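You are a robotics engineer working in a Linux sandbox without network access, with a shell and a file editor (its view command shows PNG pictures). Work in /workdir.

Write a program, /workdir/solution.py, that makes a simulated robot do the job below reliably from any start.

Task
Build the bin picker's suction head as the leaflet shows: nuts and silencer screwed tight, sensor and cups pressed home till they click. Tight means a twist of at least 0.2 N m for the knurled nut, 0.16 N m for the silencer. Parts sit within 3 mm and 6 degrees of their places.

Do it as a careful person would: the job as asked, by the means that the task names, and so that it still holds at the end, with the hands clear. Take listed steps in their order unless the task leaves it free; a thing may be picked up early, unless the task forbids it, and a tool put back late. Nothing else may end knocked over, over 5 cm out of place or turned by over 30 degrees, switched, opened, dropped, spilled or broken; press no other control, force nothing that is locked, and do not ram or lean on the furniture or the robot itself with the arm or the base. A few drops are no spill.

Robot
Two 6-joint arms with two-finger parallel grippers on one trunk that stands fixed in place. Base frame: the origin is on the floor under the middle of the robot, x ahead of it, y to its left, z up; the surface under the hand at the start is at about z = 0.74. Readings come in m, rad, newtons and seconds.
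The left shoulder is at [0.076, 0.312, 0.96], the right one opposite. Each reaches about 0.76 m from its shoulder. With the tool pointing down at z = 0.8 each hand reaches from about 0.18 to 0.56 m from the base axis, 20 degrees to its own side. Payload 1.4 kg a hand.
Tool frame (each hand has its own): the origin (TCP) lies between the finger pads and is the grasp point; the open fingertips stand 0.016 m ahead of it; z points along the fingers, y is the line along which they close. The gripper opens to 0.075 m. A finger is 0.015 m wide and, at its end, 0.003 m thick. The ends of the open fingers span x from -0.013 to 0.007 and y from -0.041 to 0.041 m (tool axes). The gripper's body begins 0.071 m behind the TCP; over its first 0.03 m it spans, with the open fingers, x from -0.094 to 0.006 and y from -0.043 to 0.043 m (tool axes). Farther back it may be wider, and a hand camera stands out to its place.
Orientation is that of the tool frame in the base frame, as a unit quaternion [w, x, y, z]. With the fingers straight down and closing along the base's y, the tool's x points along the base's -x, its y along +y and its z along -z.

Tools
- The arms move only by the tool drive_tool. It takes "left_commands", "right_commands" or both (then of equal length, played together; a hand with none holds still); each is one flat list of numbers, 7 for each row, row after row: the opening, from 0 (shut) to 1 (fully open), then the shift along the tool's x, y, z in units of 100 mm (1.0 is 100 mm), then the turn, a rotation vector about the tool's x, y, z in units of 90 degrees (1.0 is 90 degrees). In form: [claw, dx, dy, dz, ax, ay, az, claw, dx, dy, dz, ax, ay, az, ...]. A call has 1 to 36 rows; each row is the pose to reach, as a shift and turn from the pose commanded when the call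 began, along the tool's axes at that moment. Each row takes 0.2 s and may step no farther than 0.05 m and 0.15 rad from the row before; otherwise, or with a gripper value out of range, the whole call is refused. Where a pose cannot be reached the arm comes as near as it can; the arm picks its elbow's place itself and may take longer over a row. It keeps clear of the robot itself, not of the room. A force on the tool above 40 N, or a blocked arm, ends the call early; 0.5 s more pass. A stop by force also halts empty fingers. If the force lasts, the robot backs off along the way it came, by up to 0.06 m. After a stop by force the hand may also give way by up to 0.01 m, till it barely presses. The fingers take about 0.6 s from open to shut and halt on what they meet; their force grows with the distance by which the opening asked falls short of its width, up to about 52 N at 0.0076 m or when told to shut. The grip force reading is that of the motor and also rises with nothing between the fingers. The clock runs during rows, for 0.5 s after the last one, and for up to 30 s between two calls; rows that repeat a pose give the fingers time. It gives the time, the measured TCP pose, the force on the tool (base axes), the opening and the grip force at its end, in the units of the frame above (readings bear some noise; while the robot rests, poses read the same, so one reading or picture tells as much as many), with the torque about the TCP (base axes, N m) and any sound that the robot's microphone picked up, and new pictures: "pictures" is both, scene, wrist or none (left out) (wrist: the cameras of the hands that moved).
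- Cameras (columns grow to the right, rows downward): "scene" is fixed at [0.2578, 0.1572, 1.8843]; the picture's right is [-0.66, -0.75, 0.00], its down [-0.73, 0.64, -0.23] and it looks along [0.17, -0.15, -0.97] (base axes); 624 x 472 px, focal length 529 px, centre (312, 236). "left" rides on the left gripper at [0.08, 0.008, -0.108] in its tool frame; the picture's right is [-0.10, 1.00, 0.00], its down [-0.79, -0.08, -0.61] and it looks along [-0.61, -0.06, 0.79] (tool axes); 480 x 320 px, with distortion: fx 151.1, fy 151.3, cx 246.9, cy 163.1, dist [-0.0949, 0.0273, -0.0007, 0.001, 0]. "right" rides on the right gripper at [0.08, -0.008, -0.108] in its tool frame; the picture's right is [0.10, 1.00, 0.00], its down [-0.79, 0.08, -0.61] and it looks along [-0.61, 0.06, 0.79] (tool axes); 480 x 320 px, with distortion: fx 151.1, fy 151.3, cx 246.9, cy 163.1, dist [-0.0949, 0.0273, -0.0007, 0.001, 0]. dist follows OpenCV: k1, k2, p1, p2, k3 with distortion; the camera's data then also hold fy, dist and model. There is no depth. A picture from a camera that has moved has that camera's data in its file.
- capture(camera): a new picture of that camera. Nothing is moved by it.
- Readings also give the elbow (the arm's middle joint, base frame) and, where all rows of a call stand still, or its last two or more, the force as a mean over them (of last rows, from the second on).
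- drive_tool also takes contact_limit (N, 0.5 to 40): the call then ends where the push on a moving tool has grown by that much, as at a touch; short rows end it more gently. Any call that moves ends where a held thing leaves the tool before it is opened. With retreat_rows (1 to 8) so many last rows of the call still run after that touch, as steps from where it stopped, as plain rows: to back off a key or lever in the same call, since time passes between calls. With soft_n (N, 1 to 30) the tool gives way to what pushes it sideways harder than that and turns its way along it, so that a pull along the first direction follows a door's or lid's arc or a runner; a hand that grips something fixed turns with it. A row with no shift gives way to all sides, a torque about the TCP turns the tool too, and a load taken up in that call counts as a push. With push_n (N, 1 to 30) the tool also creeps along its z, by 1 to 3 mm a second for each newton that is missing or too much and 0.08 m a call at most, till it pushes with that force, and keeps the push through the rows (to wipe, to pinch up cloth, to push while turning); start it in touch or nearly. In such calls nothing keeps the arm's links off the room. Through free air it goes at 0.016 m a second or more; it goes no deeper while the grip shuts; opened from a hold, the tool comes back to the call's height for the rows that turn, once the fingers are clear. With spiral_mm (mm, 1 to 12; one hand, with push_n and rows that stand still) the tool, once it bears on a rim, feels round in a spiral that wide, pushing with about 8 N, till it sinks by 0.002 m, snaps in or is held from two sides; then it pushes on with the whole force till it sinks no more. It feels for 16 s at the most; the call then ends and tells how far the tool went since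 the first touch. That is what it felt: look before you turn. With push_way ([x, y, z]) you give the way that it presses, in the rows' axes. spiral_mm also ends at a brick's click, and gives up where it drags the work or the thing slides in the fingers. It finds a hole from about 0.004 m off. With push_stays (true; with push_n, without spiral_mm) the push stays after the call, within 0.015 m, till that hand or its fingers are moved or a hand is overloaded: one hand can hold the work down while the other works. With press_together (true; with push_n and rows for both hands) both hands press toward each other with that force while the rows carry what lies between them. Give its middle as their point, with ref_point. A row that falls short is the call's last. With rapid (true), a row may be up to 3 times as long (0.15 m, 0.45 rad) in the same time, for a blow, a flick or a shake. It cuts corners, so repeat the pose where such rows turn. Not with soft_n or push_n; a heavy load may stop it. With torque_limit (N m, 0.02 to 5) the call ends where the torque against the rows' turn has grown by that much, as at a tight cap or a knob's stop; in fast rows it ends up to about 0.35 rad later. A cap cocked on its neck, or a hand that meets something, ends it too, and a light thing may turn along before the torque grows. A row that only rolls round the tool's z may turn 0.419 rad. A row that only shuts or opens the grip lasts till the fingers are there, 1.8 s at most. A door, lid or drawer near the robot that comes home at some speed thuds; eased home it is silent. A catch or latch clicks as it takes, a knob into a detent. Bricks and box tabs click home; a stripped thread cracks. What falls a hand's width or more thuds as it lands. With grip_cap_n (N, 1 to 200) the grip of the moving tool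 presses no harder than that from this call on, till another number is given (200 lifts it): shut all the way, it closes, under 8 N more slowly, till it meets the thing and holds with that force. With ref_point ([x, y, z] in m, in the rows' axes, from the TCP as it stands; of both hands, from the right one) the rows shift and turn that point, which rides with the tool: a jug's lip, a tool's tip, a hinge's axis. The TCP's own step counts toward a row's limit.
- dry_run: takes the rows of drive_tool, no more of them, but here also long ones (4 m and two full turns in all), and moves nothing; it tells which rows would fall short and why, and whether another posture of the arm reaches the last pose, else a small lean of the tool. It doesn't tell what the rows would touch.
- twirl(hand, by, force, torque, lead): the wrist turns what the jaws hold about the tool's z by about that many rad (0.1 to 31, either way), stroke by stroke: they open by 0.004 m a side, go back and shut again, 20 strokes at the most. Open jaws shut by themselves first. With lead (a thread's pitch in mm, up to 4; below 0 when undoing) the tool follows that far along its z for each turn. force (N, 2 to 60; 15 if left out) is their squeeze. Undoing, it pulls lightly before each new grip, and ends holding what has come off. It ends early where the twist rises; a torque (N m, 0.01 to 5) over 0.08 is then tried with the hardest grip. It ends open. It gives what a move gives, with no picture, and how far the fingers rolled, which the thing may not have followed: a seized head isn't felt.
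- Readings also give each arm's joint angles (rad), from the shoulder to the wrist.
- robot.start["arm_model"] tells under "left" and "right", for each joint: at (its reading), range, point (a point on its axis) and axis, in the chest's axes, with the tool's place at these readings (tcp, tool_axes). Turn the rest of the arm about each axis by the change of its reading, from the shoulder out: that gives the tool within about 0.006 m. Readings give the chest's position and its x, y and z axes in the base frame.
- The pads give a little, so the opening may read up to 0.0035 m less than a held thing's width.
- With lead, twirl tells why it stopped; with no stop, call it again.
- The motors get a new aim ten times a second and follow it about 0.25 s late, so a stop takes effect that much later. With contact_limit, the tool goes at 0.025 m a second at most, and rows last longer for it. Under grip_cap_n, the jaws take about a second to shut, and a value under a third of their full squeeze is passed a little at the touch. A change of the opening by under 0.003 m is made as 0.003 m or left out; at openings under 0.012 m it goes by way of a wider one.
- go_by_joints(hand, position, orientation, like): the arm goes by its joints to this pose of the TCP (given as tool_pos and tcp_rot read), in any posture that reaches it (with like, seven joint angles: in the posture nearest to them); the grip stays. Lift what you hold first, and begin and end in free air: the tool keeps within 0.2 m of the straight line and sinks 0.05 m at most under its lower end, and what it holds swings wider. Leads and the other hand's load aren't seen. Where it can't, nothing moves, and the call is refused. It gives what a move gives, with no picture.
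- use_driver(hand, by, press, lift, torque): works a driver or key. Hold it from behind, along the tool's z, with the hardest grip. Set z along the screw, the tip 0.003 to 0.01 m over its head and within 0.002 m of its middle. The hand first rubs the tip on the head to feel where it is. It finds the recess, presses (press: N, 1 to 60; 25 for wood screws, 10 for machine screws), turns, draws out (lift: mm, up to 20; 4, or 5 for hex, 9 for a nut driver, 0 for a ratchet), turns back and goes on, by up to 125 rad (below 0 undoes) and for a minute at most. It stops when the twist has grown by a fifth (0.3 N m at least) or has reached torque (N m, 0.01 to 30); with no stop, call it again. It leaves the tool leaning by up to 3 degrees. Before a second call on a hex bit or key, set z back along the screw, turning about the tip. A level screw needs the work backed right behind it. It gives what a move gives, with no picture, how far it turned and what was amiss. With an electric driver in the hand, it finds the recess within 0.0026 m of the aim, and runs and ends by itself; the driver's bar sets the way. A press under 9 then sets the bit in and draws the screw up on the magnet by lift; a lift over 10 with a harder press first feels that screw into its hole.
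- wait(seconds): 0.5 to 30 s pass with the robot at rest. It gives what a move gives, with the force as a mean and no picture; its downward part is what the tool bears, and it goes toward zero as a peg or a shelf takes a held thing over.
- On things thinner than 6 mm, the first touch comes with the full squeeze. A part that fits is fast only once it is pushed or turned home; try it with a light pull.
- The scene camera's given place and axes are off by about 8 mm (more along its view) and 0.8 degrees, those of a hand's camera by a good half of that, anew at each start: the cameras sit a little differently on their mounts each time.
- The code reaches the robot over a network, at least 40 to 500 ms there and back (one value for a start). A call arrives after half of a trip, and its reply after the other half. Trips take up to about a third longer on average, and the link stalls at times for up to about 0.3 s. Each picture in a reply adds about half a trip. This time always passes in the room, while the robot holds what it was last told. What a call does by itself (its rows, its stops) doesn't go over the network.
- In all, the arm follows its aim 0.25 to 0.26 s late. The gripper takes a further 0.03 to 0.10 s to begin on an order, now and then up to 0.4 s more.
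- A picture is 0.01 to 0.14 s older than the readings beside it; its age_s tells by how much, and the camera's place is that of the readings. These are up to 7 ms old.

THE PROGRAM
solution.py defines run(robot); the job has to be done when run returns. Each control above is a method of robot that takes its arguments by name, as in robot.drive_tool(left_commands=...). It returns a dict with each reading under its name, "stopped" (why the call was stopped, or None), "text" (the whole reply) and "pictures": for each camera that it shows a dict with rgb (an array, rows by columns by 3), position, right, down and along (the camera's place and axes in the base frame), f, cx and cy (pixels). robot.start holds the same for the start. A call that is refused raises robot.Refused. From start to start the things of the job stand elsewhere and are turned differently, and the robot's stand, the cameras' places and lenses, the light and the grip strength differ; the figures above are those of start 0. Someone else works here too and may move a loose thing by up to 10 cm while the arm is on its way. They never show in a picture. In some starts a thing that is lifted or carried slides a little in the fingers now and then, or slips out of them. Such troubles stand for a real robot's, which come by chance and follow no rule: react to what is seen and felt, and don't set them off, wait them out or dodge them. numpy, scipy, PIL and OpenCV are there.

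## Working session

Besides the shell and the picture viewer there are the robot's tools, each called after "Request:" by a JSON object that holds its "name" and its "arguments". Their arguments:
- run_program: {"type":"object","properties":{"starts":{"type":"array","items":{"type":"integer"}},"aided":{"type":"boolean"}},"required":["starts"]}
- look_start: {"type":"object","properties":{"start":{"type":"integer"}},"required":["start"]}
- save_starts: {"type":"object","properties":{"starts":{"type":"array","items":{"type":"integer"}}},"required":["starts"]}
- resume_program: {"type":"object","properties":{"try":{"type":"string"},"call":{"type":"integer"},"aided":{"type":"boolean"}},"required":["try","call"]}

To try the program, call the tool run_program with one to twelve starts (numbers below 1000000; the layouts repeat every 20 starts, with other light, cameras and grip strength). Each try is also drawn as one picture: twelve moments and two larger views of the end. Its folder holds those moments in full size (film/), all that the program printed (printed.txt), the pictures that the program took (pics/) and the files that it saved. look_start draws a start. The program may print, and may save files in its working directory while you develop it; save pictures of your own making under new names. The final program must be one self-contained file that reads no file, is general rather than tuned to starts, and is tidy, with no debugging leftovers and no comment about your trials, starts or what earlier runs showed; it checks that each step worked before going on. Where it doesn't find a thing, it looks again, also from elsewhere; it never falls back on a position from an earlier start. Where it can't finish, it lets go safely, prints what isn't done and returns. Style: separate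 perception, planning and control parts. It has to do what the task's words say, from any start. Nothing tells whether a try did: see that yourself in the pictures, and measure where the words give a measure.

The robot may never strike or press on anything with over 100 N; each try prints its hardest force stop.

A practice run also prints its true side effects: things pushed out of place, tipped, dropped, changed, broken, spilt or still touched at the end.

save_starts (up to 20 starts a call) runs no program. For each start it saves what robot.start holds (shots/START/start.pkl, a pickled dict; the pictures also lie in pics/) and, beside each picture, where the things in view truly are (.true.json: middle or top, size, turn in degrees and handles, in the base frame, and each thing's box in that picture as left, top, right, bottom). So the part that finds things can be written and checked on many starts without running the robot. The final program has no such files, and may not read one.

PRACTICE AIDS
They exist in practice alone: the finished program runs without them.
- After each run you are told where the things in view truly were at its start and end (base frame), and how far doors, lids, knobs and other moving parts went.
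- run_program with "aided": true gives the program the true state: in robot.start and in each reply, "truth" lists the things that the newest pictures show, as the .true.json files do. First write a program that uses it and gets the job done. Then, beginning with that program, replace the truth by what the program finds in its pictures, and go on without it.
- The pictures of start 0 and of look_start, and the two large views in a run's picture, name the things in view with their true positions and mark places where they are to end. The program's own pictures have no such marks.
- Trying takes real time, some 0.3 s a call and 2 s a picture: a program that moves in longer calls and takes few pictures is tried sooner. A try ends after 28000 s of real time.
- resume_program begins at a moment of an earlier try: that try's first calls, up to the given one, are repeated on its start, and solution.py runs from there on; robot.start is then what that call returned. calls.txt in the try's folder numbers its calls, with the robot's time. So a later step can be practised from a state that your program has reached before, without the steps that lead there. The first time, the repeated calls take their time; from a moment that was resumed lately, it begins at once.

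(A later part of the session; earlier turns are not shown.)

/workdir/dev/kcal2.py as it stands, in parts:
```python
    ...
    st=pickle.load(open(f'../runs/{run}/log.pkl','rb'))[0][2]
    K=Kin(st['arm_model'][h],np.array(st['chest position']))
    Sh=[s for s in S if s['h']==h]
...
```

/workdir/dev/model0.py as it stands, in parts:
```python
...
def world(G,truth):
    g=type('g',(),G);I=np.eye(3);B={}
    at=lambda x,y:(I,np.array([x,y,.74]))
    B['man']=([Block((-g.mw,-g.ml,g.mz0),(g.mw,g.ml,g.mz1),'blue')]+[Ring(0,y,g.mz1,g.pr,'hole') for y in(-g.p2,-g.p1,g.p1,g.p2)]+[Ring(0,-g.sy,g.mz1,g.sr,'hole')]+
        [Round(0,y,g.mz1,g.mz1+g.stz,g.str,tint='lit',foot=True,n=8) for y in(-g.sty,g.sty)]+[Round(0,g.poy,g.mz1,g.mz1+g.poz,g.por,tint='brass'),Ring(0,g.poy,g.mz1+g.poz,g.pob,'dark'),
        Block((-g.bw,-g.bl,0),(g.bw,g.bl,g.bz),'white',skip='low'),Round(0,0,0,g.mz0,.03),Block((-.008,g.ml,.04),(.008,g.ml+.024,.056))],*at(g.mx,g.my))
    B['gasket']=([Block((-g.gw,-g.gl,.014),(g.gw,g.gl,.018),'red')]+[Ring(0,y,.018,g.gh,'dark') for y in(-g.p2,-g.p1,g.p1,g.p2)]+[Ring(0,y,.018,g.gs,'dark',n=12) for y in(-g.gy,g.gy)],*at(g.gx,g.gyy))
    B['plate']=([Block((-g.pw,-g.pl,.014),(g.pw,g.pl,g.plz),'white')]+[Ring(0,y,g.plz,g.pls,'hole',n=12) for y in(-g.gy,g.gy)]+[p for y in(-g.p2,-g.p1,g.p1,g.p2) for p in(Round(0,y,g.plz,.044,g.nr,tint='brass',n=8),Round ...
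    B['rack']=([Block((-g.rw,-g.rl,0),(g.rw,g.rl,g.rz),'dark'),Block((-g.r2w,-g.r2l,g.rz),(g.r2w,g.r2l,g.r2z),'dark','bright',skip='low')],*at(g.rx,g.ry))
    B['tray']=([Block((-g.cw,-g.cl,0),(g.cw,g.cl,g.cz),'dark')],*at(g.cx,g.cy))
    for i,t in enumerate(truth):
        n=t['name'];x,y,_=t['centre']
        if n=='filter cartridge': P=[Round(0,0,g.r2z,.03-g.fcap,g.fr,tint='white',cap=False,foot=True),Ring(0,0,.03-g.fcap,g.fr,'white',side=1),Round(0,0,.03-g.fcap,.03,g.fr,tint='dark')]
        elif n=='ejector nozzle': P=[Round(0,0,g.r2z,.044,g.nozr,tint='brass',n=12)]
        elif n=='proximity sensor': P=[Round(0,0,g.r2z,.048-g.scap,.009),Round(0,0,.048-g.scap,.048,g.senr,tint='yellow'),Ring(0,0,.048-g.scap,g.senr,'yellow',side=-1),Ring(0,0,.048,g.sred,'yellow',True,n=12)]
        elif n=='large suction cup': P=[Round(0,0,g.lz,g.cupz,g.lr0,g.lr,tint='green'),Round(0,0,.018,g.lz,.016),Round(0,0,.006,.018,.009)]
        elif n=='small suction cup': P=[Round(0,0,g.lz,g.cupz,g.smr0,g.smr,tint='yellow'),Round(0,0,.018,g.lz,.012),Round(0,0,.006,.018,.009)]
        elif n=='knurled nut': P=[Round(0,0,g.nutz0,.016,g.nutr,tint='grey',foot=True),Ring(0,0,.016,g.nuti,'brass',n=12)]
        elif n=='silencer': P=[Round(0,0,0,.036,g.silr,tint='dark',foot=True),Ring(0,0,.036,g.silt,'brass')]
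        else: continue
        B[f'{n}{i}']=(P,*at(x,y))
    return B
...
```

```bash
mkdir -p /workdir/src; cd /workdir/src; df -h /workdir | tail -1
cat > a_geometry.py <<'E'
"""Builds the bin picker's suction head with two arms, guided by their wrist cameras.

Lengths are in millimetres, angles in radians unless named otherwise, poses are 4 x 4 matrices
in the robot's base frame.
"""
import cv2
import numpy as np
from scipy.spatial import ConvexHull
from scipy.spatial.transform import Rotation

DEG = np.pi / 180
UP = np.array([0.0, 0.0, 1.0])
TABLE = 740.0


class Trouble(Exception):
    """A step did not work."""


# ======================================================================================
# Geometry
# ======================================================================================

def rot(vector):
    return cv2.Rodrigues(np.asarray(vector, float))[0]


def rotvec(matrix):
    return Rotation.from_matrix(matrix).as_rotvec()


def pose(place=(0, 0, 0), axes=np.eye(3)):
    T = np.eye(4)
    T[:3, :3], T[:3, 3] = axes, place
    return T


def inverse(T):
    return pose(-T[:3, :3].T @ T[:3, 3], T[:3, :3].T)


def carry(T, points):
    return np.asarray(points, float) @ T[:3, :3].T + T[:3, 3]


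def shifted(T, shift):
    return pose(T[:3, 3] + shift, T[:3, :3])


def twisted(T, twist, pivot=None):
    """T turned by twist[3:] about the pivot (its own origin by default), then shifted by twist[:3]."""
    pivot = T[:3, 3] if pivot is None else pivot
    R = rot(twist[3:])
    return pose(pivot + R @ (T[:3, 3] - pivot) + twist[:3], R @ T[:3, :3])


def turned(T, angle, pivot):
    """T turned about the vertical through the pivot."""
    return twisted(T, np.r_[0, 0, 0, 0, 0, angle], pivot)


def difference(A, B):
    """The twist that takes B to A."""
    return np.r_[A[:3, 3] - B[:3, 3], rotvec(A[:3, :3] @ B[:3, :3].T)]


def norm(vector):
    return float(np.linalg.norm(vector))


def wrap(angle):
    return (angle + np.pi) % (2 * np.pi) - np.pi


def yaw_of(T):
    return np.arctan2(-T[0, 1], T[1, 1])


def tilt_of(T):
    return np.arccos(np.clip(T[2, 2], -1, 1))


def tool_axes(heading, lean):
    """Fingers down, leaning forward along the heading, with the jaws closing level."""
    return rot(UP * heading) @ rot([0, -lean, 0]) @ np.diag([-1.0, 1.0, -1.0])


def between(A, B, step, turn):
    """Poses along the straight way from A (left out) to B."""
    twist = difference(B, A)
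    n = int(max(1, np.ceil(norm(twist[:3]) / step), np.ceil(norm(twist[3:]) / turn)))
    return [twisted(A, twist * k / n) for k in range(1, n + 1)]


E
cat > b_models.py <<'E'
# ======================================================================================
# Shapes of the things. A shape has bounding planes (if it is solid) and yields edges as seen
# from an eye: points, their tangents, outward directions, a tint and whether each one shows.
# A tint is the mix of red, green and blue that is higher inside the edge than outside it.
# ======================================================================================

TINTS = dict(blue=(-1, 0, 1), red=(1, -1.4, 0), white=(0, 0, 1), green=(-1, 1, 0), yellow=(0, 1, -1),
             dark=(-1, 0, 0), brass=(1, 0, -1), hole=(-0.3, -0.5, -0.7), bright=(0.3, 0.4, 0.4),
             grey=(-1, 0, 1))


def circle(n):
    angle = (np.arange(n) + 0.5) * 2 * np.pi / n
    outward = np.c_[np.cos(angle), np.sin(angle), np.zeros(n)]
    return outward, np.cross(UP, outward)


def segment(a, b, outward, tint, n, shows=True):
    way = b - a
    return (a + np.outer((np.arange(n) + 0.5) / n, way), np.tile(way / norm(way), (n, 1)),
            np.tile(outward, (n, 1)), tint, np.full(n, shows))


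class Block:
    def __init__(self, low, high, tint=None, crease=None, foot=True):
        self.low, self.high = np.array(low, float), np.array(high, float)
        self.tint, self.crease, self.foot = tint, crease, foot
        self.planes = np.r_[np.c_[np.eye(3), -self.high], np.c_[-np.eye(3), self.low]]
        self.top = self.high[2]

    def edges(self, eye):
        found, axes = [], np.eye(3)
        for a in range(3 if self.tint else 0):
            b, c = (a + 1) % 3, (a + 2) % 3
            length = self.high[a] - self.low[a]
            for sb, sc in ((-1, -1), (-1, 1), (1, -1), (1, 1)):
                start = self.low.copy()
                start[b] = self.high[b] if sb > 0 else self.low[b]
                start[c] = self.high[c] if sc > 0 else self.low[c]
                faces = int((eye[b] - start[b]) * sb > 0) + int((eye[c] - start[c]) * sc > 0)
                upper = a != 2 and start[2] == self.top
                outward, n = sb * axes[b] + sc * axes[c], int(np.clip(length / 6, 2, 44))
                if faces == 1 and (upper or self.foot):
                    found.append(segment(start, start + length * axes[a], outward, self.tint, n))
                elif faces == 2 and upper and self.crease:
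                    found.append(segment(start, start + length * axes[a], outward * [1, 1, -1], self.crease, n))
        return found


class Round:
    """An upright cylinder or cone."""

    def __init__(self, y, z0, z1, r0, r1=None, tint=None, foot=False, cap=True, n=20):
        self.centre = np.array([0.0, y, 0.0])
        self.z0, self.top, self.r0, self.r1 = z0, z1, r0, r0 if r1 is None else r1
        self.tint, self.foot, self.cap = tint, foot, cap
        self.slope = (self.r0 - self.r1) / (z1 - z0)
        self.outward, self.tangent = circle(n)
        around = circle(16)[0][:, :2]
        sides = np.c_[around, np.full(16, self.slope), -around[:, 1] * y - 0.99 * r0 - self.slope * z0]
        self.planes = np.r_[sides / np.hypot(1, self.slope), [[0, 0, 1, -z1], [0, 0, -1, z0]]]

    def edges(self, eye):
        if not self.tint:
            return []
        eye, found = eye - self.centre, []
        for z, r, up, wanted in ((self.top, self.r1, 1, self.cap), (self.z0, self.r0, -1, self.foot)):
            if wanted:
                rim = self.outward * r + UP * z
                facing = ((eye - rim) * (self.outward + self.slope * UP)).sum(1) > 0
                found.append((rim + self.centre, self.tangent, self.outward + up * UP, self.tint,
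                              facing != ((eye[2] - z) * up > 0)))
        graze = (self.r0 - self.slope * (eye[2] - self.z0)) / max(np.hypot(eye[0], eye[1]), 1e-6)
        for side in (-1, 1) if abs(graze) < 1 else ():
            angle = np.arctan2(eye[1], eye[0]) + side * np.arccos(graze)
            out = np.array([np.cos(angle), np.sin(angle), 0])
            found.append(segment(self.centre + out * self.r0 + UP * self.z0, self.centre + out * self.r1 + UP * self.top,
                                 out, self.tint, int(np.clip((self.top - self.z0) / 2.5, 2, 8))))
        return found


class Ring:
    """A level circle on a face (tint inside, or outside if inward) or round a wall (tint away from wall's sign)."""
    planes = None

    def __init__(self, y, z, r, tint, inward=False, wall=0, n=20):
        self.outward, self.tangent = circle(n)
        self.points = self.outward * r + [0, y, z]
        self.tint, self.inward, self.wall = tint, inward, wall

    def edges(self, eye):
        sight = eye - self.points
        if self.wall:
            facing = (sight * self.outward).sum(1) > 0.25 * np.linalg.norm(sight[:, :2], axis=1)
            return [(self.points, self.tangent, np.tile(UP * self.wall, (len(sight), 1)), self.tint, facing)]
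        return [(self.points, self.tangent, -self.outward if self.inward else self.outward, self.tint, sight[:, 2] > 0)]


class Line:
    planes = None

    def __init__(self, a, b, outward, tint, n):
        self.edge = segment(np.array(a, float), np.array(b, float), outward, tint, n)

    def edges(self, eye):
        return [self.edge]


class Hull:
    def __init__(self, points):
        self.planes = np.unique(np.round(ConvexHull(np.array(points, float)).equations, 6), axis=0)

    def edges(self, eye):
        return []


# Every model has its origin at the middle of its foot and its long side along y.
DECK = 64.0
POCKETS = (-60, -20, 20, 60)
STUDS = (-104, 104)
STUD_TOP = DECK + 34
PORT, PORT_TOP = 160, DECK + 7.6
SOCKET = -160
RACK_SLOTS = (-105, -63, -21, 21, 63, 105)

MODELS = {
    'manifold': [Block((-26.6, -181.7, 34.4), (26.6, 181.7, DECK), 'blue'),
                 *[Ring(y, DECK, 9.3, 'hole') for y in POCKETS], Ring(SOCKET, DECK, 9.1, 'hole'),
                 *[Round(y, DECK, STUD_TOP, 4) for y in STUDS],
                 Round(PORT, DECK, PORT_TOP, 10.7, tint='brass'), Ring(PORT, PORT_TOP, 6.7, 'dark'),
                 Block((-55, -81, 0), (55, 81, 5)), Round(0, 5, 34.4, 30), Block((-8, 181, 40), (8, 206, 57))],
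    'rack': [Block((-25.7, -127.6, 0), (25.7, 127.6, 4), 'dark'),
             Block((-15.1, -120, 4), (15.1, 120, 11.9), 'dark', 'bright', foot=False)],
    'tray': [Block((-25.9, -115.1, 0), (25.9, 115.1, 5.1), 'dark')],
    'gasket': [Block((-27.6, -119.8, 0), (27.6, 119.8, 4), 'red'), *[Ring(y, 4, 10.3, 'red', True) for y in POCKETS],
               *[Ring(y, 4, 4.5, 'red', True, n=12) for y in STUDS]],
    'plate': [Block((-27.9, -120.2, 0), (27.9, 120.2, 16.2), 'white'), *[Ring(y, 16.2, 4.4, 'hole', n=12) for y in STUDS],
              *[Round(y, 19.2, 30, 4, tint='brass', n=8) for y in POCKETS],
              *[Round(y, 16.2, 19.2, 6, tint='brass', foot=True, n=12) for y in POCKETS]],
    'filter': [Round(0, 0, 22.6, 8.9, tint='white', cap=False), Ring(0, 22.6, 8.9, 'white', wall=1),
               Round(0, 22.6, 26, 8.9, tint='dark')],
    'nozzle': [Round(0, 0, 40, 6.3, tint='brass', n=12)],
    'sensor': [Round(0, 0, 36.8, 9), Round(0, 36.8, 44, 9, tint='yellow'), Ring(0, 36.8, 9, 'yellow', wall=-1),
               Ring(0, 44, 5.5, 'yellow', True, n=12)],
    'nut': [Round(0, 0, 4, 9), Round(0, 4.1, 16, 13.5, tint='grey', foot=True), Ring(0, 16, 8.8, 'brass', n=12)],
    'silencer': [Round(0, 0, 36, 15.5, tint='dark', foot=True), Ring(0, 36, 10.8, 'brass')],
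    'large cup': [Round(0, 28, 34, 12, 18.1, tint='green'), Round(0, 12, 28, 14), Round(0, 0, 12, 9)],
    'small cup': [Round(0, 28, 34, 9, 13.6, tint='yellow'), Round(0, 12, 28, 11), Round(0, 0, 12, 9)],
}


class Thing:
    def __init__(self, kind, T):
        self.kind, self.T = kind, T
        self.home = None        # the fixture that locates it, if any
        self.held = False

    @property
    def shapes(self):
        return MODELS[self.kind]

    @property
    def place(self):
        return self.T[:3, 3]

    @property
    def height(self):
        return max(shape.top for shape in self.shapes if shape.planes is not None)


# The gripper in its tool frame. A finger's sections: z, back edge's x, thickness.
FINGER = ((16, -5, 3), (-4, -19, 5.6), (-16, -27, 8.4), (-30, -37, 15), (-46, -55, 21), (-66, -92, 23))
FINGER_FRONT = 7.0


def gripper_solids(width, margin=1.5):
    solids = [Block((-96, -47, -200), (8, 47, -60))]
    for side in (-1, 1):
        for sections in (FINGER[:3], FINGER[2:5], FINGER[4:]):
            solids.append(Hull([(x, side * (width / 2 + y), z + margin * (z > 0)) for z, back, thick in sections
                                for x in (back - margin, FINGER_FRONT + margin) for y in (-margin / 2, thick + margin)]))
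    return solids


def finger_outline(width):
    """The fingers' edges as their own camera sees them."""
    lines = []
    for side in (-1, 1):
        outer = [(FINGER_FRONT, side * (width / 2 + y), z)
                 for y, z in ((2.52, 14), (3.95, 6), (5.61, -4), (8.37, -16), (14.73, -30))]
        inner = [(x, side * width / 2, z) for x, z in ((-4.58, 14.5), (-14.29, 4), (-24.66, -12), (-35.82, -30))]
        lines += [Line(a, b, (0, side, 0), 'dark', 5) for a, b in zip(outer, outer[1:])]
        lines += [Line(a, b, (0, -side, 0), 'dark', 5) for a, b in zip(inner, inner[1:])]
        lines.append(Line((6, side * (width / 2 + 0.5), 16), (6, side * (width / 2 + 2), 16), UP, 'dark', 2))
    return lines


def gripper_points(width):
    """Points all over the fingers, the gripper's body and the camera, for clearance checks."""
    z, back, thick = np.array(FINGER[::-1], float).T
    points = []
    for level in (16, 13, 10, 6, 2, -3, -9, -16, -24, -33, -44, -55, -66):
        for x in np.linspace(np.interp(level, z, back), FINGER_FRONT, 4 if level > 0 else 7):
            points += [(x, side * (width / 2 + y), level) for side in (-1, 1) for y in (0, np.interp(level, z, thick))]
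    points += [(x, y, level) for x in np.linspace(-94, 8, 8) for y in np.linspace(-45, 45, 7) for level in (-66, -100)]
    points += [(x, y, level) for x in (30, 50, 65, 80, 96) for y in (-24, -8, 8, 24) for level in (-96 - 10 * (x < 60), -125)]
    return np.array(points, float)


E
```

```text
/dev/vda        252G  1.9G   80G   3% /
```

```bash
cd /workdir; python3 - <<'E'
import pickle,numpy as np,cv2
ims=[]
for i in range(20):
    r=pickle.load(open(f'shots/{i}/start.pkl','rb'))
    h='left' if i%2 else 'right'
    im=np.ascontiguousarray(r['pictures'][h]['rgb'][::-1,::-1,::-1]);im=cv2.resize(im,None,fx=.8,fy=.8,interpolation=cv2.INTER_AREA)
    cv2.putText(im,str(i),(3,14),0,0.5,(0,255,255),1);ims.append(im)
cv2.imwrite('v/c.png',np.vstack([np.hstack(ims[i:i+5]) for i in range(0,20,5)]))
E
```

```text
(no output)
```

View /workdir/v/c.png

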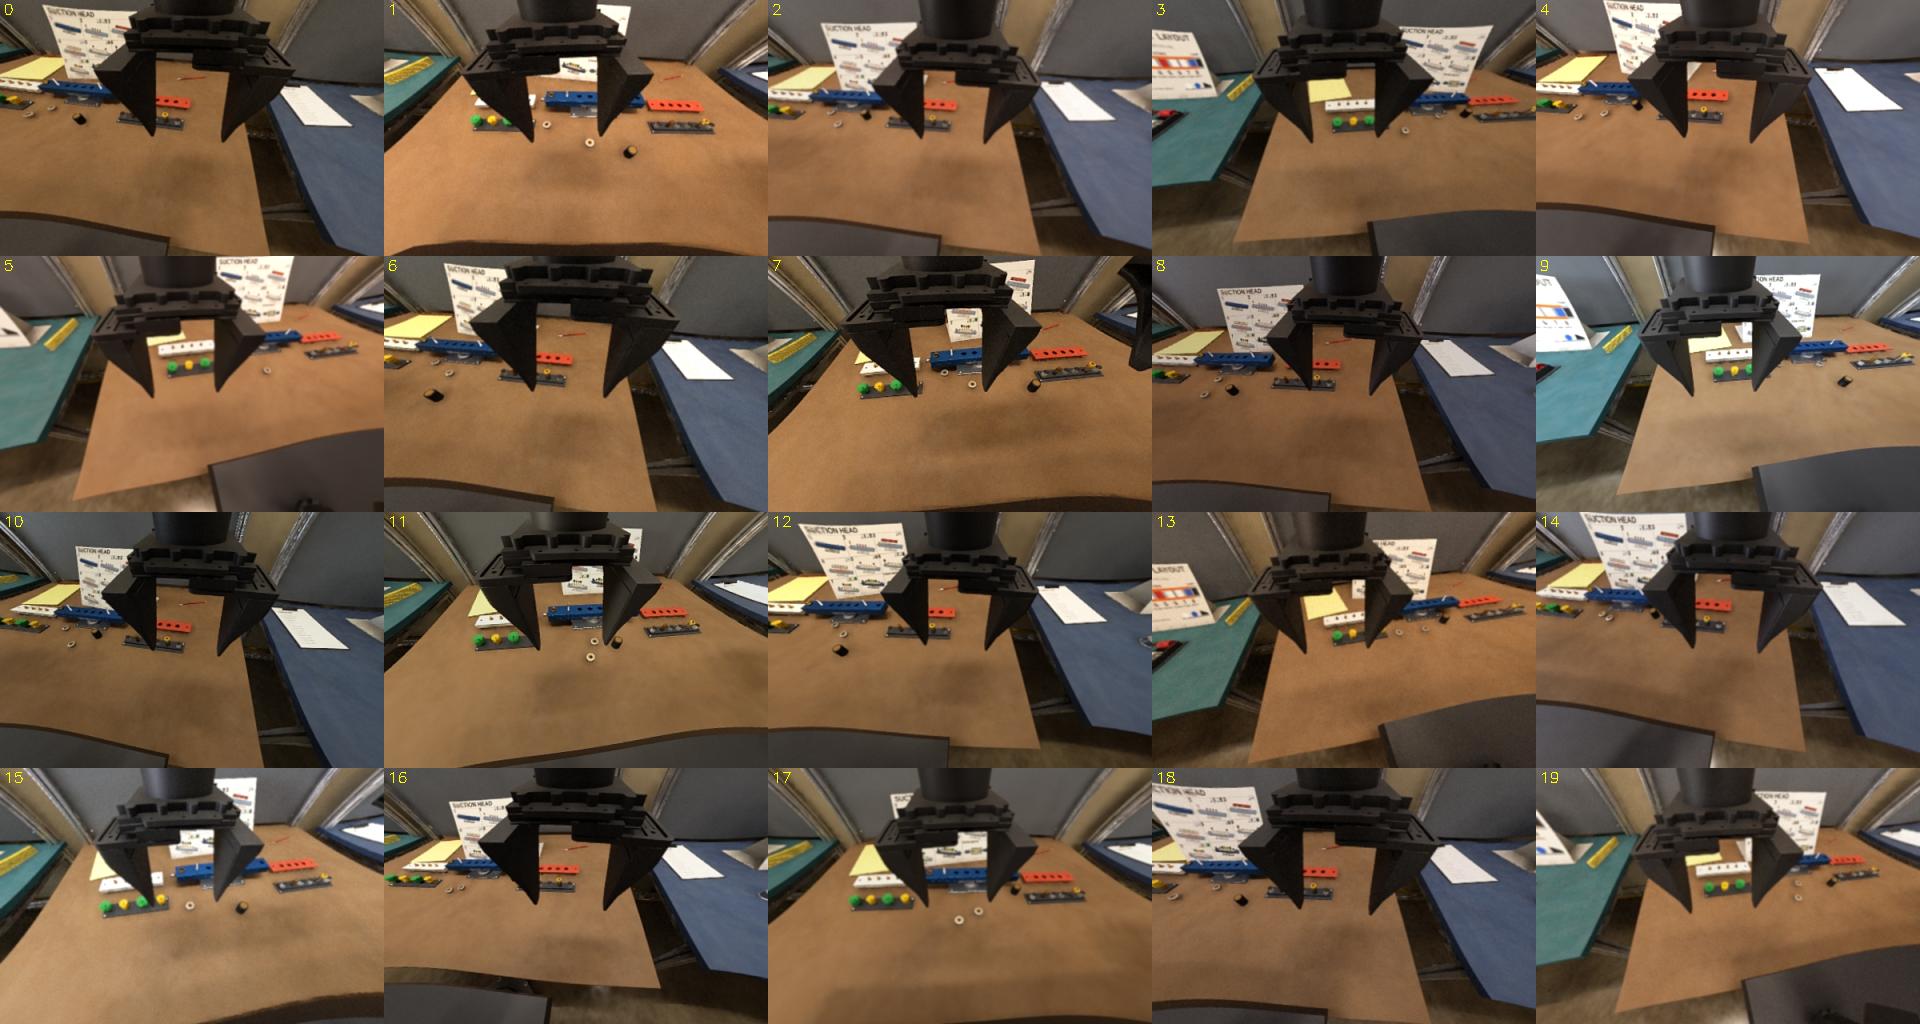

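```bash
cd /workdir/src
cat > c_tracking.py <<'E'
# ======================================================================================
# Perception: fitting the models' edges to the pictures
# ======================================================================================

def picture_pose(picture):
    axes = np.array([picture['right'], picture['down'], picture['along']]).T
    return pose(np.array(picture['position']) * 1000, Rotation.from_matrix(axes).as_matrix())


class View:
    """A picture and the pose of its camera; doubt is how far that may be off, as a twist about the pivot."""

    def __init__(self, picture, T, doubt=(0,) * 6, pivot=None, gain=1.0, riders=()):
        self.picture = picture
        self.image = picture['rgb'].astype(np.float32) * np.float32(gain)
        self.T, self.doubt = T, np.array(doubt, float)
        self.pivot = T[:3, 3] if pivot is None else pivot
        self.riders = list(riders)      # solids that move with the camera: (shapes, pose in its frame)

    @property
    def eye(self):
        return self.T[:3, 3]

    def project(self, points, T=None):
        """Pixels of the points, and which of them lie in the picture."""
        T, lens = self.T if T is None else T, self.picture
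        local = (points - T[:3, 3]) @ T[:3, :3]
        x, y = local[:, :2].T / np.maximum(local[:, 2], 0.1)
        r = np.minimum(x * x + y * y, 9)
        k1, k2, p1, p2, k3 = lens.get('dist', np.zeros(5))
        radial = 1 + r * (k1 + r * (k2 + r * k3))
        u = (x * radial + 2 * p1 * x * y + p2 * (r + 2 * x * x)) * lens['f'] + lens['cx']
        v = (y * radial + p1 * (r + 2 * y * y) + 2 * p2 * x * y) * lens.get('fy', lens['f']) + lens['cy']
        rows, columns = self.image.shape[:2]
        return np.c_[u, v], (local[:, 2] > 15) & (r < 4.5) & (u > 3) & (u < columns - 4) & (v > 3) & (v < rows - 4)

    def colours(self, pixels):
        pixels = np.atleast_3d(pixels.T).T.astype(np.float32) if pixels.ndim == 2 else pixels.astype(np.float32)
        return cv2.remap(self.image, pixels[..., 0], pixels[..., 1], cv2.INTER_CUBIC, borderMode=cv2.BORDER_REPLICATE)

    def hidden(self, points, things):
        """Which points lie behind the things or behind what rides with the camera."""
        behind = np.zeros(len(points), bool)
        length = np.linalg.norm(points - self.eye, axis=1)
        for shapes, T in [(t.shapes, t.T) for t in things] + [(s, self.T @ T) for s, T in self.riders]:
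            eye, sight = carry(inverse(T), self.eye), (points - self.eye) @ T[:3, :3]
            for planes in (shape.planes for shape in shapes if shape.planes is not None):
                rate = sight @ planes[:, :3].T
                reach = -(planes[:, :3] @ eye + planes[:, 3] + 0.3) / np.where(np.abs(rate) < 1e-9, 1e-9, rate)
                enter, leave = np.where(rate < 0, reach, 0).max(1), np.where(rate >= 0, reach, 9).min(1)
                behind |= (enter < leave) & (enter < 1 - 1 / length)
        return behind


class Edges:
    """The edge points of some things that a view should show."""

    def __init__(self, view, things, others=()):
        rows = [np.zeros((0, 13))]
        for k, thing in enumerate(things):
            R, eye = thing.T[:3, :3], carry(inverse(thing.T), view.eye)
            for points, tangent, outward, tint, shows in (e for shape in thing.shapes for e in shape.edges(eye)):
                rows.append(np.c_[carry(thing.T, points), tangent @ R.T, outward @ R.T,
                                  np.tile(np.r_[TINTS[tint], k], (len(points), 1))][shows])
        rows = np.vstack(rows)
        rows = rows[view.project(rows[:, :3])[1]]
        rows = rows[~view.hidden(rows[:, :3], [*things, *others])]
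        self.view, self.points, self.tint, self.owner = view, rows[:, :3], rows[:, 9:12], rows[:, 12].astype(int)
        self.pixels = view.project(self.points)[0]
        along = view.project(self.points + 0.1 * rows[:, 3:6])[0] - self.pixels
        out = view.project(self.points + 0.1 * rows[:, 6:9])[0] - self.pixels
        normal = along[:, ::-1] * [1, -1] / (np.linalg.norm(along, axis=1, keepdims=True) + 1e-12)
        self.normal = normal * np.where((normal * out).sum(1) < 0, -1, 1)[:, None]

    def seek(self, reach):
        """How far along each normal the edge lies in the picture (pixels), and how sharp it is there."""
        if not len(self.points):
            return np.zeros(0), np.zeros(0)
        step = 0.25
        s = np.arange(-reach - 1, reach + 1.01, step)
        line = self.pixels[:, None] + s[None, :, None] * self.normal[:, None]
        across = (self.normal[:, ::-1] * [1, -1])[:, None]
        profile = sum((self.view.colours(line + k * across) * self.tint[:, None]).sum(2) for k in (-0.6, 0, 0.6)) / 3
        fall, s = (profile[:, :-6] - profile[:, 6:]) / (6 * step), s[3:-3]
        peak = (fall[:, 1:-1] >= fall[:, :-2]) & (fall[:, 1:-1] > fall[:, 2:])
        merit = np.where(peak, fall[:, 1:-1], 0) * np.exp(-0.5 * (s[1:-1] / reach) ** 2)
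        i, j = np.arange(len(fall)), merit.argmax(1) + 1
        a, b, c = fall[i, j - 1], fall[i, j], fall[i, j + 1]
        return s[j] + step * np.clip(0.5 * (a - c) / np.minimum(a - 2 * b + c, -1e-6), -1, 1), b * (merit.max(1) > 0)

    def gradient(self):
        """Pixels along each normal per millimetre that the point moves."""
        return np.stack([((self.view.project(self.points + 0.1 * axis)[0] - self.pixels) * self.normal).sum(1) / 0.1
                         for axis in np.eye(3)], axis=1)

    def contrast(self, pixels, blur=1.0):
        """Mean evidence (0 to 1) for the edges lying at each of several sets of pixels."""
        step = self.view.colours(pixels - blur * self.normal) - self.view.colours(pixels + blur * self.normal)
        return np.clip((step * self.tint).sum(2) / 40, -0.3, 1).mean(1)


def fit(views, things, doubts, reaches=(5, 3, 2, 1.5), others=()):
    """Moves the cameras, and the things that have a doubt, till the edges match the pictures.

    Returns, for each thing, how many of its edge points were matched and how many should show.
    """
    movers = list(views) + [thing for thing in things if thing in doubts]
    doubt = np.concatenate([view.doubt for view in views] + [doubts[thing] for thing in movers[len(views):]])
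    starts = [mover.T for mover in movers]
    anchors = [carry(inverse(view.T), view.pivot) for view in views] + [np.zeros(3)] * (len(movers) - len(views))
    free = doubt > 0
    for reach in reaches:
        pivots = [carry(mover.T, anchor) for mover, anchor in zip(movers, anchors)]
        slopes, offsets, sharpness, owners = [], [], [], []
        for v, view in enumerate(views):
            edges = Edges(view, things, others)
            pull, slope = edges.gradient(), np.zeros((len(edges.points), len(doubt)))
            for m, mover in enumerate(movers):
                if m == v or m >= len(views):
                    sign = -1.0 if m == v else (edges.owner == things.index(mover))[:, None]
                    slope[:, 6 * m:6 * m + 6] = sign * np.c_[pull, np.cross(edges.points - pivots[m], pull)]
            for store, value in zip((slopes, offsets, sharpness, owners), (slope, *edges.seek(reach), edges.owner)):
                store.append(value)
        slope, offset, sharp, owner = (np.concatenate(x) for x in (slopes, offsets, sharpness, owners))
        slope = slope[:, free] * doubt[free]
        gone = np.concatenate([np.r_[pivot - carry(start, anchor), difference(mover.T, start)[3:]]
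                               for mover, start, anchor, pivot in zip(movers, starts, anchors, pivots)])[free] / doubt[free]
        change, noise = np.zeros(free.sum()), max(0.6, reach / 3)
        for _ in range(8):
            weight = np.clip((sharp - 4) / 14, 0, 1) / noise ** 2 / (1 + ((slope @ change - offset) / (0.6 * noise)) ** 2)
            change = np.linalg.solve((slope.T * weight) @ slope + np.eye(len(change)), (slope.T * weight) @ offset - gone)
        twists = np.zeros(len(doubt))
        twists[free] = change * doubt[free]
        for mover, twist, pivot in zip(movers, twists.reshape(-1, 6), pivots):
            mover.T = twisted(mover.T, twist, pivot)
    matched = (sharp > 5) & (np.abs(slope @ change - offset) < 0.8)
    return {thing: (int(matched[owner == k].sum()), int((owner == k).sum())) for k, thing in enumerate(things)}


def share(support, least=10):
    matched, shown = support
    return matched / max(shown, least)


def swing_camera(view, things, span):
    """Turns the camera, by up to span, to where the things' edges match best."""
    for span, n in ((span, 6), (span / 5, 2)):
        edges = Edges(view, things)
        if not len(edges.points):
            return
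        steps = np.linspace(-span, span, 2 * n + 1)
        options = [view.T @ pose(axes=rot([a, b, c])) for a in steps for b in steps for c in steps[::2]]
        pixels = np.array([view.project(edges.points, T)[0] for T in options])
        view.T = options[int(np.argmax(edges.contrast(pixels, 1 + 15 * span)))]


def fit_mount(pictures, mount, width, gain):
    """The camera's pose on the gripper, from where it shows the fingers."""
    fingers = Thing('fingers', pose(), finger_outline(width))
    views = [View(picture, mount, gain=gain) for picture in pictures]
    fit(views, [fingers], {fingers: (8, 8, 8, 0, 0, 0)}, (10, 8, 5, 3, 2, 1.5))
    return inverse(fingers.T) @ mount


E
python3 - <<'E'
s=open('b_models.py').read()
s=s.replace('''    def __init__(self, kind, T):
        self.kind, self.T = kind, T
        self.home = None        # the fixture that locates it, if any
        self.held = False

    @property
    def shapes(self):
        return MODELS[self.kind]

''','''    def __init__(self, kind, T, shapes=None):
        self.kind, self.T = kind, T
        self.shapes = MODELS[kind] if shapes is None else shapes
        self.home = None        # the fixture that locates it, if any

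''')
open('b_models.py','w').write(s)
E
cat > e_planning.py <<'E'
# ======================================================================================
# Planning: what an arm can reach, and with which attitude the hand is clear of the things
# ======================================================================================

class Arm:
    """The arm's kinematics in its working posture (elbow up)."""
    SHOULDER, UPPER, FORE, BEND, WRIST = 20.0, 263.8, 252.2, 0.2402, 74.0
    WRIST_IN_TOOL = np.array([-44.0, 0.0, -166.3])

    def __init__(self, start, side):
        self.base = (np.array(start['chest position']) + np.array(start['arm_model'][side]['point'][0]) * [1, 1, 0]) * 1000

    def solve(self, T):
        """The joints' axes, a point on each, and the least angle by which they keep off their limits."""
        wrist, finger = carry(T, self.WRIST_IN_TOOL), T[:3, 2]
        out = (wrist - self.base) * [1, 1, 0]
        out /= norm(out)
        side = np.cross(UP, out)
        forward = np.cross(finger, side)
        forward /= norm(forward)
        shoulder = self.base + self.SHOULDER * out
        knuckle = wrist + self.WRIST * np.cross(forward, side)
        r, z = (knuckle - shoulder) @ out, knuckle[2] - shoulder[2]
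        cosine = (r * r + z * z - self.UPPER ** 2 - self.FORE ** 2) / (2 * self.UPPER * self.FORE)
        fold = np.arccos(np.clip(cosine, -1, 1))
        lift = np.arctan2(r, z) - np.arctan2(self.FORE * np.sin(fold), self.UPPER + self.FORE * np.cos(fold))
        elbow = shoulder + self.UPPER * (np.sin(lift) * out + np.cos(lift) * UP)
        pitch = np.pi - np.arctan2(forward[2], forward @ out) - lift - fold - self.BEND
        roll = np.arctan2(T[:3, 1] @ forward, -T[:3, 0] @ forward)
        stretch = fold - 0.2 if cosine < 1 else -0.2 - (cosine - 1) * 10
        margin = min(stretch, 2.7 - fold, 1.536 - abs(pitch), 2.06 - abs(roll), 2.05 - lift, 1.5 + lift)
        return (np.array([UP, side, side, side, forward, finger]),
                np.array([self.base, shoulder, elbow, knuckle, wrist, wrist]), margin)

    def margin(self, T):
        return self.solve(T)[2]

    def azimuth(self, T):
        x, y, _ = carry(T, self.WRIST_IN_TOOL) - self.base
        return np.arctan2(y, x)

    def bearing(self, place):
        return np.arctan2(place[1] - self.base[1], place[0] - self.base[0])

    def jacobian(self, T):
        axes, points, _ = self.solve(T)
        return np.r_[np.cross(axes, T[:3, 3] - points).T, axes.T]


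def clearance(points, things):
    """How near the points come to the things and to the table (negative inside them)."""
    least = points[:, 2].min() - TABLE
    for thing in things:
        local = carry(inverse(thing.T), points)
        for shape in thing.shapes:
            if shape.planes is not None:
                least = min(least, (local @ shape.planes[:, :3].T + shape.planes[:, 3]).max(1).min())
    return least


def near(things, place, radius):
    """The things that reach to within the radius of the place, seen from above."""
    def distance(thing):
        x, y, _ = carry(inverse(thing.T), place)
        return np.hypot(x, max(abs(y) - HALF_LENGTHS.get(thing.kind, 0), 0))
    return [thing for thing in things if distance(thing) < radius]


HALF_LENGTHS = {'manifold': 200, 'rack': 128, 'tray': 115, 'gasket': 120, 'plate': 120}
PINCH = np.array([1.0, 0.0, 11.0])


def pinching(place, heading, lean):
    """The tool's pose with the middle of the fingertips' pads at the place."""
    axes = tool_axes(heading, lean)
    return pose(place - axes @ PINCH, axes)


E
cat > f_control.py <<'E'
# ======================================================================================
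# Control: one hand, where it truly is, and how it moves
# ======================================================================================

class Drift:
    """Learns, from the camera, how far the hand truly lies from where the motors read it.

    A Gaussian process: offsets of the joints and of the tool, sag under the arm's weight and the
    first joint's play, plus what nearby poses and recent looks have in common.
    """
    PLAY = 0.0045
    SPREAD = np.r_[[0.02] * 3, [0.035] * 3, [3.0] * 3, [0.03] * 3, [0.015] * 3, 0.001]
    UNIT = np.r_[[1.0] * 3, [0.004] * 3]

    def __init__(self, arm):
        self.arm, self.looks, self.weights = arm, [], np.zeros(0)

    def describe(self, T, lag):
        _, points, _ = self.arm.solve(T)
        J, frame = self.arm.jacobian(T), np.kron(np.eye(2), T[:3, :3])
        lever = np.linalg.norm((carry(T, (-30, 0, -110)) - points[1:4])[:, :2], axis=1) / 400
        features = np.c_[J, frame, J[:, 1:4] * lever, J[:, 0] * lag / self.PLAY * 2] * self.SPREAD / self.UNIT[:, None]
        return features, np.r_[T[:3, 3], carry(T, (0, 0, -150)), carry(T, (80, 0, 0))], J[:, 0] * lag

    @staticmethod
    def covariance(a, b, looks_apart):
        common = 1.5 ** 2 * np.exp(-0.5 * (norm(a[1] - b[1]) / 150) ** 2)
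        common += 0.8 ** 2 * np.exp(-norm(a[1] - b[1]) / 60 - looks_apart / 3)
        return a[0] @ b[0].T + common * np.eye(6)

    def learn(self, read, lag, true):
        at = self.describe(read, lag)
        self.looks = self.looks[-39:] + [(at, (difference(true, read) - at[2]) / self.UNIT)]
        K = np.block([[self.covariance(a, b, abs(i - j)) for j, (b, _) in enumerate(self.looks)]
                      for i, (a, _) in enumerate(self.looks)])
        self.weights = np.linalg.solve(K + 0.02 * np.eye(len(K)), np.concatenate([seen for _, seen in self.looks]))

    def offset(self, read, lag):
        at = self.describe(read, lag)
        if not self.looks:
            return at[2]
        k = np.hstack([self.covariance(at, b, len(self.looks) - 1 - j) for j, (b, _) in enumerate(self.looks)])
        return at[2] + k @ self.weights * self.UNIT


class Hand:
    FULL = 75.0

    def __init__(self, robot, side):
        self.robot, self.side = robot, side
        self.arm = Arm(robot.start, side)
        self.drift = Drift(self.arm)
        self.lag = 0.0                  # of the first joint's link behind its motor
        self.read = None
        self.take(robot.start)
        self.aim, self.opening = self.read, self.width
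        self.mount = inverse(self.read) @ picture_pose(self.picture)
        self.gain = 1.0
        self.load, self.grip = None, None   # the held thing and its pose in the tool frame

    def take(self, reply):
        w, x, y, z = reply[self.side + '_tcp_rot']
        before, self.read = self.read, pose(np.array(reply[self.side + '_tool_pos']) * 1000,
                                            Rotation.from_quat([x, y, z, w]).as_matrix())
        self.reply, self.picture = reply, reply.get('pictures', {}).get(self.side)
        self.width = reply[self.side + '_width'] * 1000
        self.force = np.array(reply.get(self.side + '_mean force') or reply[self.side + '_wrist_force'])
        self.moment = np.array(reply[self.side + '_moment'])
        self.true = twisted(self.read, self.drift.offset(self.read, self.lag))
        return before

    def lag_after(self, poses):
        lag, azimuths = self.lag, [self.arm.azimuth(T) for T in poses]
        for step in np.diff(azimuths):
            lag = np.clip(lag - step, -Drift.PLAY / 2, Drift.PLAY / 2)
        return lag

    def drive(self, aims, openings=None, picture=False, **options):
        """Runs one row for each aim (a pose as the motors read it)."""
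        openings = np.broadcast_to(self.opening if openings is None else openings, len(aims))
        for first in range(0, len(aims), 36):
            rows, start, part = [], self.read, aims[first:first + 36]
            for T, opening in zip(part, openings[first:]):
                step = inverse(self.aim) @ T
                rows += [float(np.clip(opening / self.FULL, 0, 1)), *(step[:3, 3] / 100), *(rotvec(step[:3, :3]) / (90 * DEG))]
            shown = picture and first + 36 >= len(aims)
            reply = self.robot.drive_tool(**{self.side + '_commands': [float(x) for x in rows]},
                                          pictures='wrist' if shown else 'none', **options)
            self.aim, self.opening = part[-1], float(opening)
            self.take(reply)
            self.lag = self.lag_after([start, *[T for T in part if norm(T[:3, 3] - part[-1][:3, 3]) > 3
                                                and norm(T[:3, 3] - start[:3, 3]) > 3], self.read])
            self.true = twisted(self.read, self.drift.offset(self.read, self.lag))
            if self.load:
                self.load.T = self.true @ self.grip
            if reply['stopped']:
                self.aim = self.read
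                break
        return reply

    def reading_for(self, goal, way=()):
        """What the motors will read when the hand truly is at the goal."""
        wanted = twisted(goal, difference(self.read, self.true))
        for _ in range(2):
            lag = self.lag_after([self.read, *way, wanted])
            wanted = twisted(wanted, difference(goal, twisted(wanted, self.drift.offset(wanted, lag))))
        return wanted

    def travel(self, goals, opening=None, picture=False, step=45):
        """Through free air, by way of the goals (true poses)."""
        aims, wanted = [self.aim], []
        for goal in goals:
            wanted.append(self.reading_for(goal, wanted))
            aims += between(aims[-1], wanted[-1], step, 0.14)
        reply = self.drive(aims[1:] + [aims[-1]], opening, picture)
        if reply['stopped']:
            raise Trouble(f"the {self.side} arm was stopped: {reply['stopped']}")
        if len(aims) > 3:
            self.aim = twisted(self.aim, 0.4 * difference(self.read, self.aim))

    def nudge(self, goal, opening=None, picture=False, step=10, rest=1, **options):
        """A short move to a true pose, reckoned from where the hand has come to rest."""
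        aim = twisted(self.aim, difference(self.reading_for(goal), self.read))
        return self.drive(between(self.aim, aim, step, 0.1) + [aim] * rest, opening, picture, **options)

    def slide(self, shift, opening=None, picture=False, step=10, rest=1, **options):
        """Moves the aim by a shift in the base frame."""
        aim = shifted(self.aim, shift)
        return self.drive(between(self.aim, aim, step, 0.1) + [aim] * rest, opening, picture, **options)

    def jaws(self, opening, rows=3, picture=False, **options):
        return self.drive([self.aim] * rows, opening, picture, **options)

    def view(self, doubt):
        """The newest picture, with the gripper and its load as what hides things in it."""
        riders = [(gripper_solids(self.width), inverse(self.mount))]
        if self.load:
            riders.append((self.load.shapes, inverse(self.mount) @ self.grip))
        return View(self.picture, self.true @ self.mount, doubt, self.true[:3, 3], self.gain, riders)

    def seen_at(self, view):
        self.true = view.T @ inverse(self.mount)
        self.drift.learn(self.read, self.lag, self.true)
        if self.load:
            self.load.T = self.true @ self.grip


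E
cat > ../build.py <<'E'
import sys,glob,os
os.chdir('/workdir')
parts=[open(f).read() for f in sorted(glob.glob('src/[a-z]_*.py'))]
core=''.join(parts).rstrip('\n')+'\n'
open('dev/core.py','w').write(core)
tail=''.join('\n\n'+open(f'dev/{t}.py').read() for t in sys.argv[1:])
open('solution.py','w').write(core+tail)
compile(core+tail,'solution.py','exec');print(len(core.splitlines()),'lines',sys.argv[1:])
E
cd ..; python3 build.py; cd dev; python3 - <<'E'
from core import *
import pickle
L=pickle.load(open('../runs/003_start10/log.pkl','rb'))
st=L[0][2]
np.set_printoptions(precision=3,suppress=True,linewidth=200)
for h in('left','right'):
  A=Arm(st,h)
  for e in L[::4]:
    r=e[2]
    if h+'_tcp_rot' not in r: continue
    w,x,y,z=r[h+'_tcp_rot'];T=pose(np.array(r[h+'_tool_pos'])*1e3,Rotation.from_quat([x,y,z,w]).as_matrix())
    ax,pt,m=A.solve(T);print(h,np.array(r[h+'_joint angles']),A.azimuth(T).round(3),round(m,3),pt[2]-np.array(r[h+'_elbow'])*1e3)
E
```

```text
686 lines []
left [0.438 0.099 0.    1.653 1.389 1.566 0.438] -0.438 0.144 [-0.075  0.373 -0.691]
left [-0.4    0.136  0.     1.677  1.326  1.578 -0.396] 0.399 0.206 [ 0.248 -0.196 -0.589]
left [-0.4    0.136  0.     1.677  1.326  1.578 -0.396] 0.399 0.208 [-0.082 -0.317 -0.541]
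left [-0.4    0.136  0.     1.677  1.326  1.578 -0.396] 0.399 0.208 [ 0.035 -0.258 -0.559]
left [-0.4    0.138  0.     1.677  1.326  1.578 -0.396] 0.399 0.208 [ 0.035 -0.258 -0.559]
left [-0.25   0.909  0.     1.107  1.126  1.567 -0.25 ] 0.249 0.41 [ 0.299  0.137 -0.124]
left [-0.209  0.89   0.     1.192  0.625  1.489 -0.187] 0.209 0.749 [ 0.585 -0.194 -0.396]
left [ 0.424  0.813  0.     1.278  0.443  1.569 -0.005] -0.424 0.834 [ 0.344 -0.2   -0.107]
left [0.421 0.6   0.    1.29  1.258 1.578 0.414] -0.42 0.277 [ 0.398  0.172 -0.142]
left [0.419 0.597 0.    1.283 1.264 1.574 0.422] -0.42 0.272 [-0.238  0.439  0.255]
right [-0.497  0.098  0.     1.55   1.487  1.581 -0.496] -0.498 0.048 [ 0.139  0.219 -0.543]
right [-0.016  0.552  0.     1.785  0.459  1.567 -0.014] -0.016 1.075 [ 0.235 -0.563 -0.308]
right [-0.009  0.86   0.     1.288  0.555  1.571 -0.012] -0.008 0.85 [-0.274  0.166  0.36 ]
right [ 0.518  0.93   0.     1.049  0.545  1.571 -0.002] 0.519 0.609 [ 0.093 -0.421 -0.195]
right [0.623 0.843 0.    1.244 0.876 1.621 0.269] 0.623 0.657 [ 0.51  -0.29  -0.596]
right [-0.394  0.136  0.     1.679  1.323  1.581 -0.394] -0.394 0.212 [ 0.036 -0.093 -0.755]
right [-0.394  0.136  0.     1.679  1.323  1.581 -0.394] -0.394 0.21 [ 0.455 -0.242 -0.815]
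right [-0.394  0.136  0.     1.679  1.323  1.581 -0.394] -0.395 0.21 [ 0.516 -0.335 -0.827]
right [-0.394  0.136  0.     1.679  1.323  1.581 -0.394] -0.395 0.21 [ 0.516 -0.335 -0.827]
right [-0.394  0.136  0.     1.679  1.323  1.581 -0.394] -0.395 0.21 [ 0.487 -0.305 -0.822]
```

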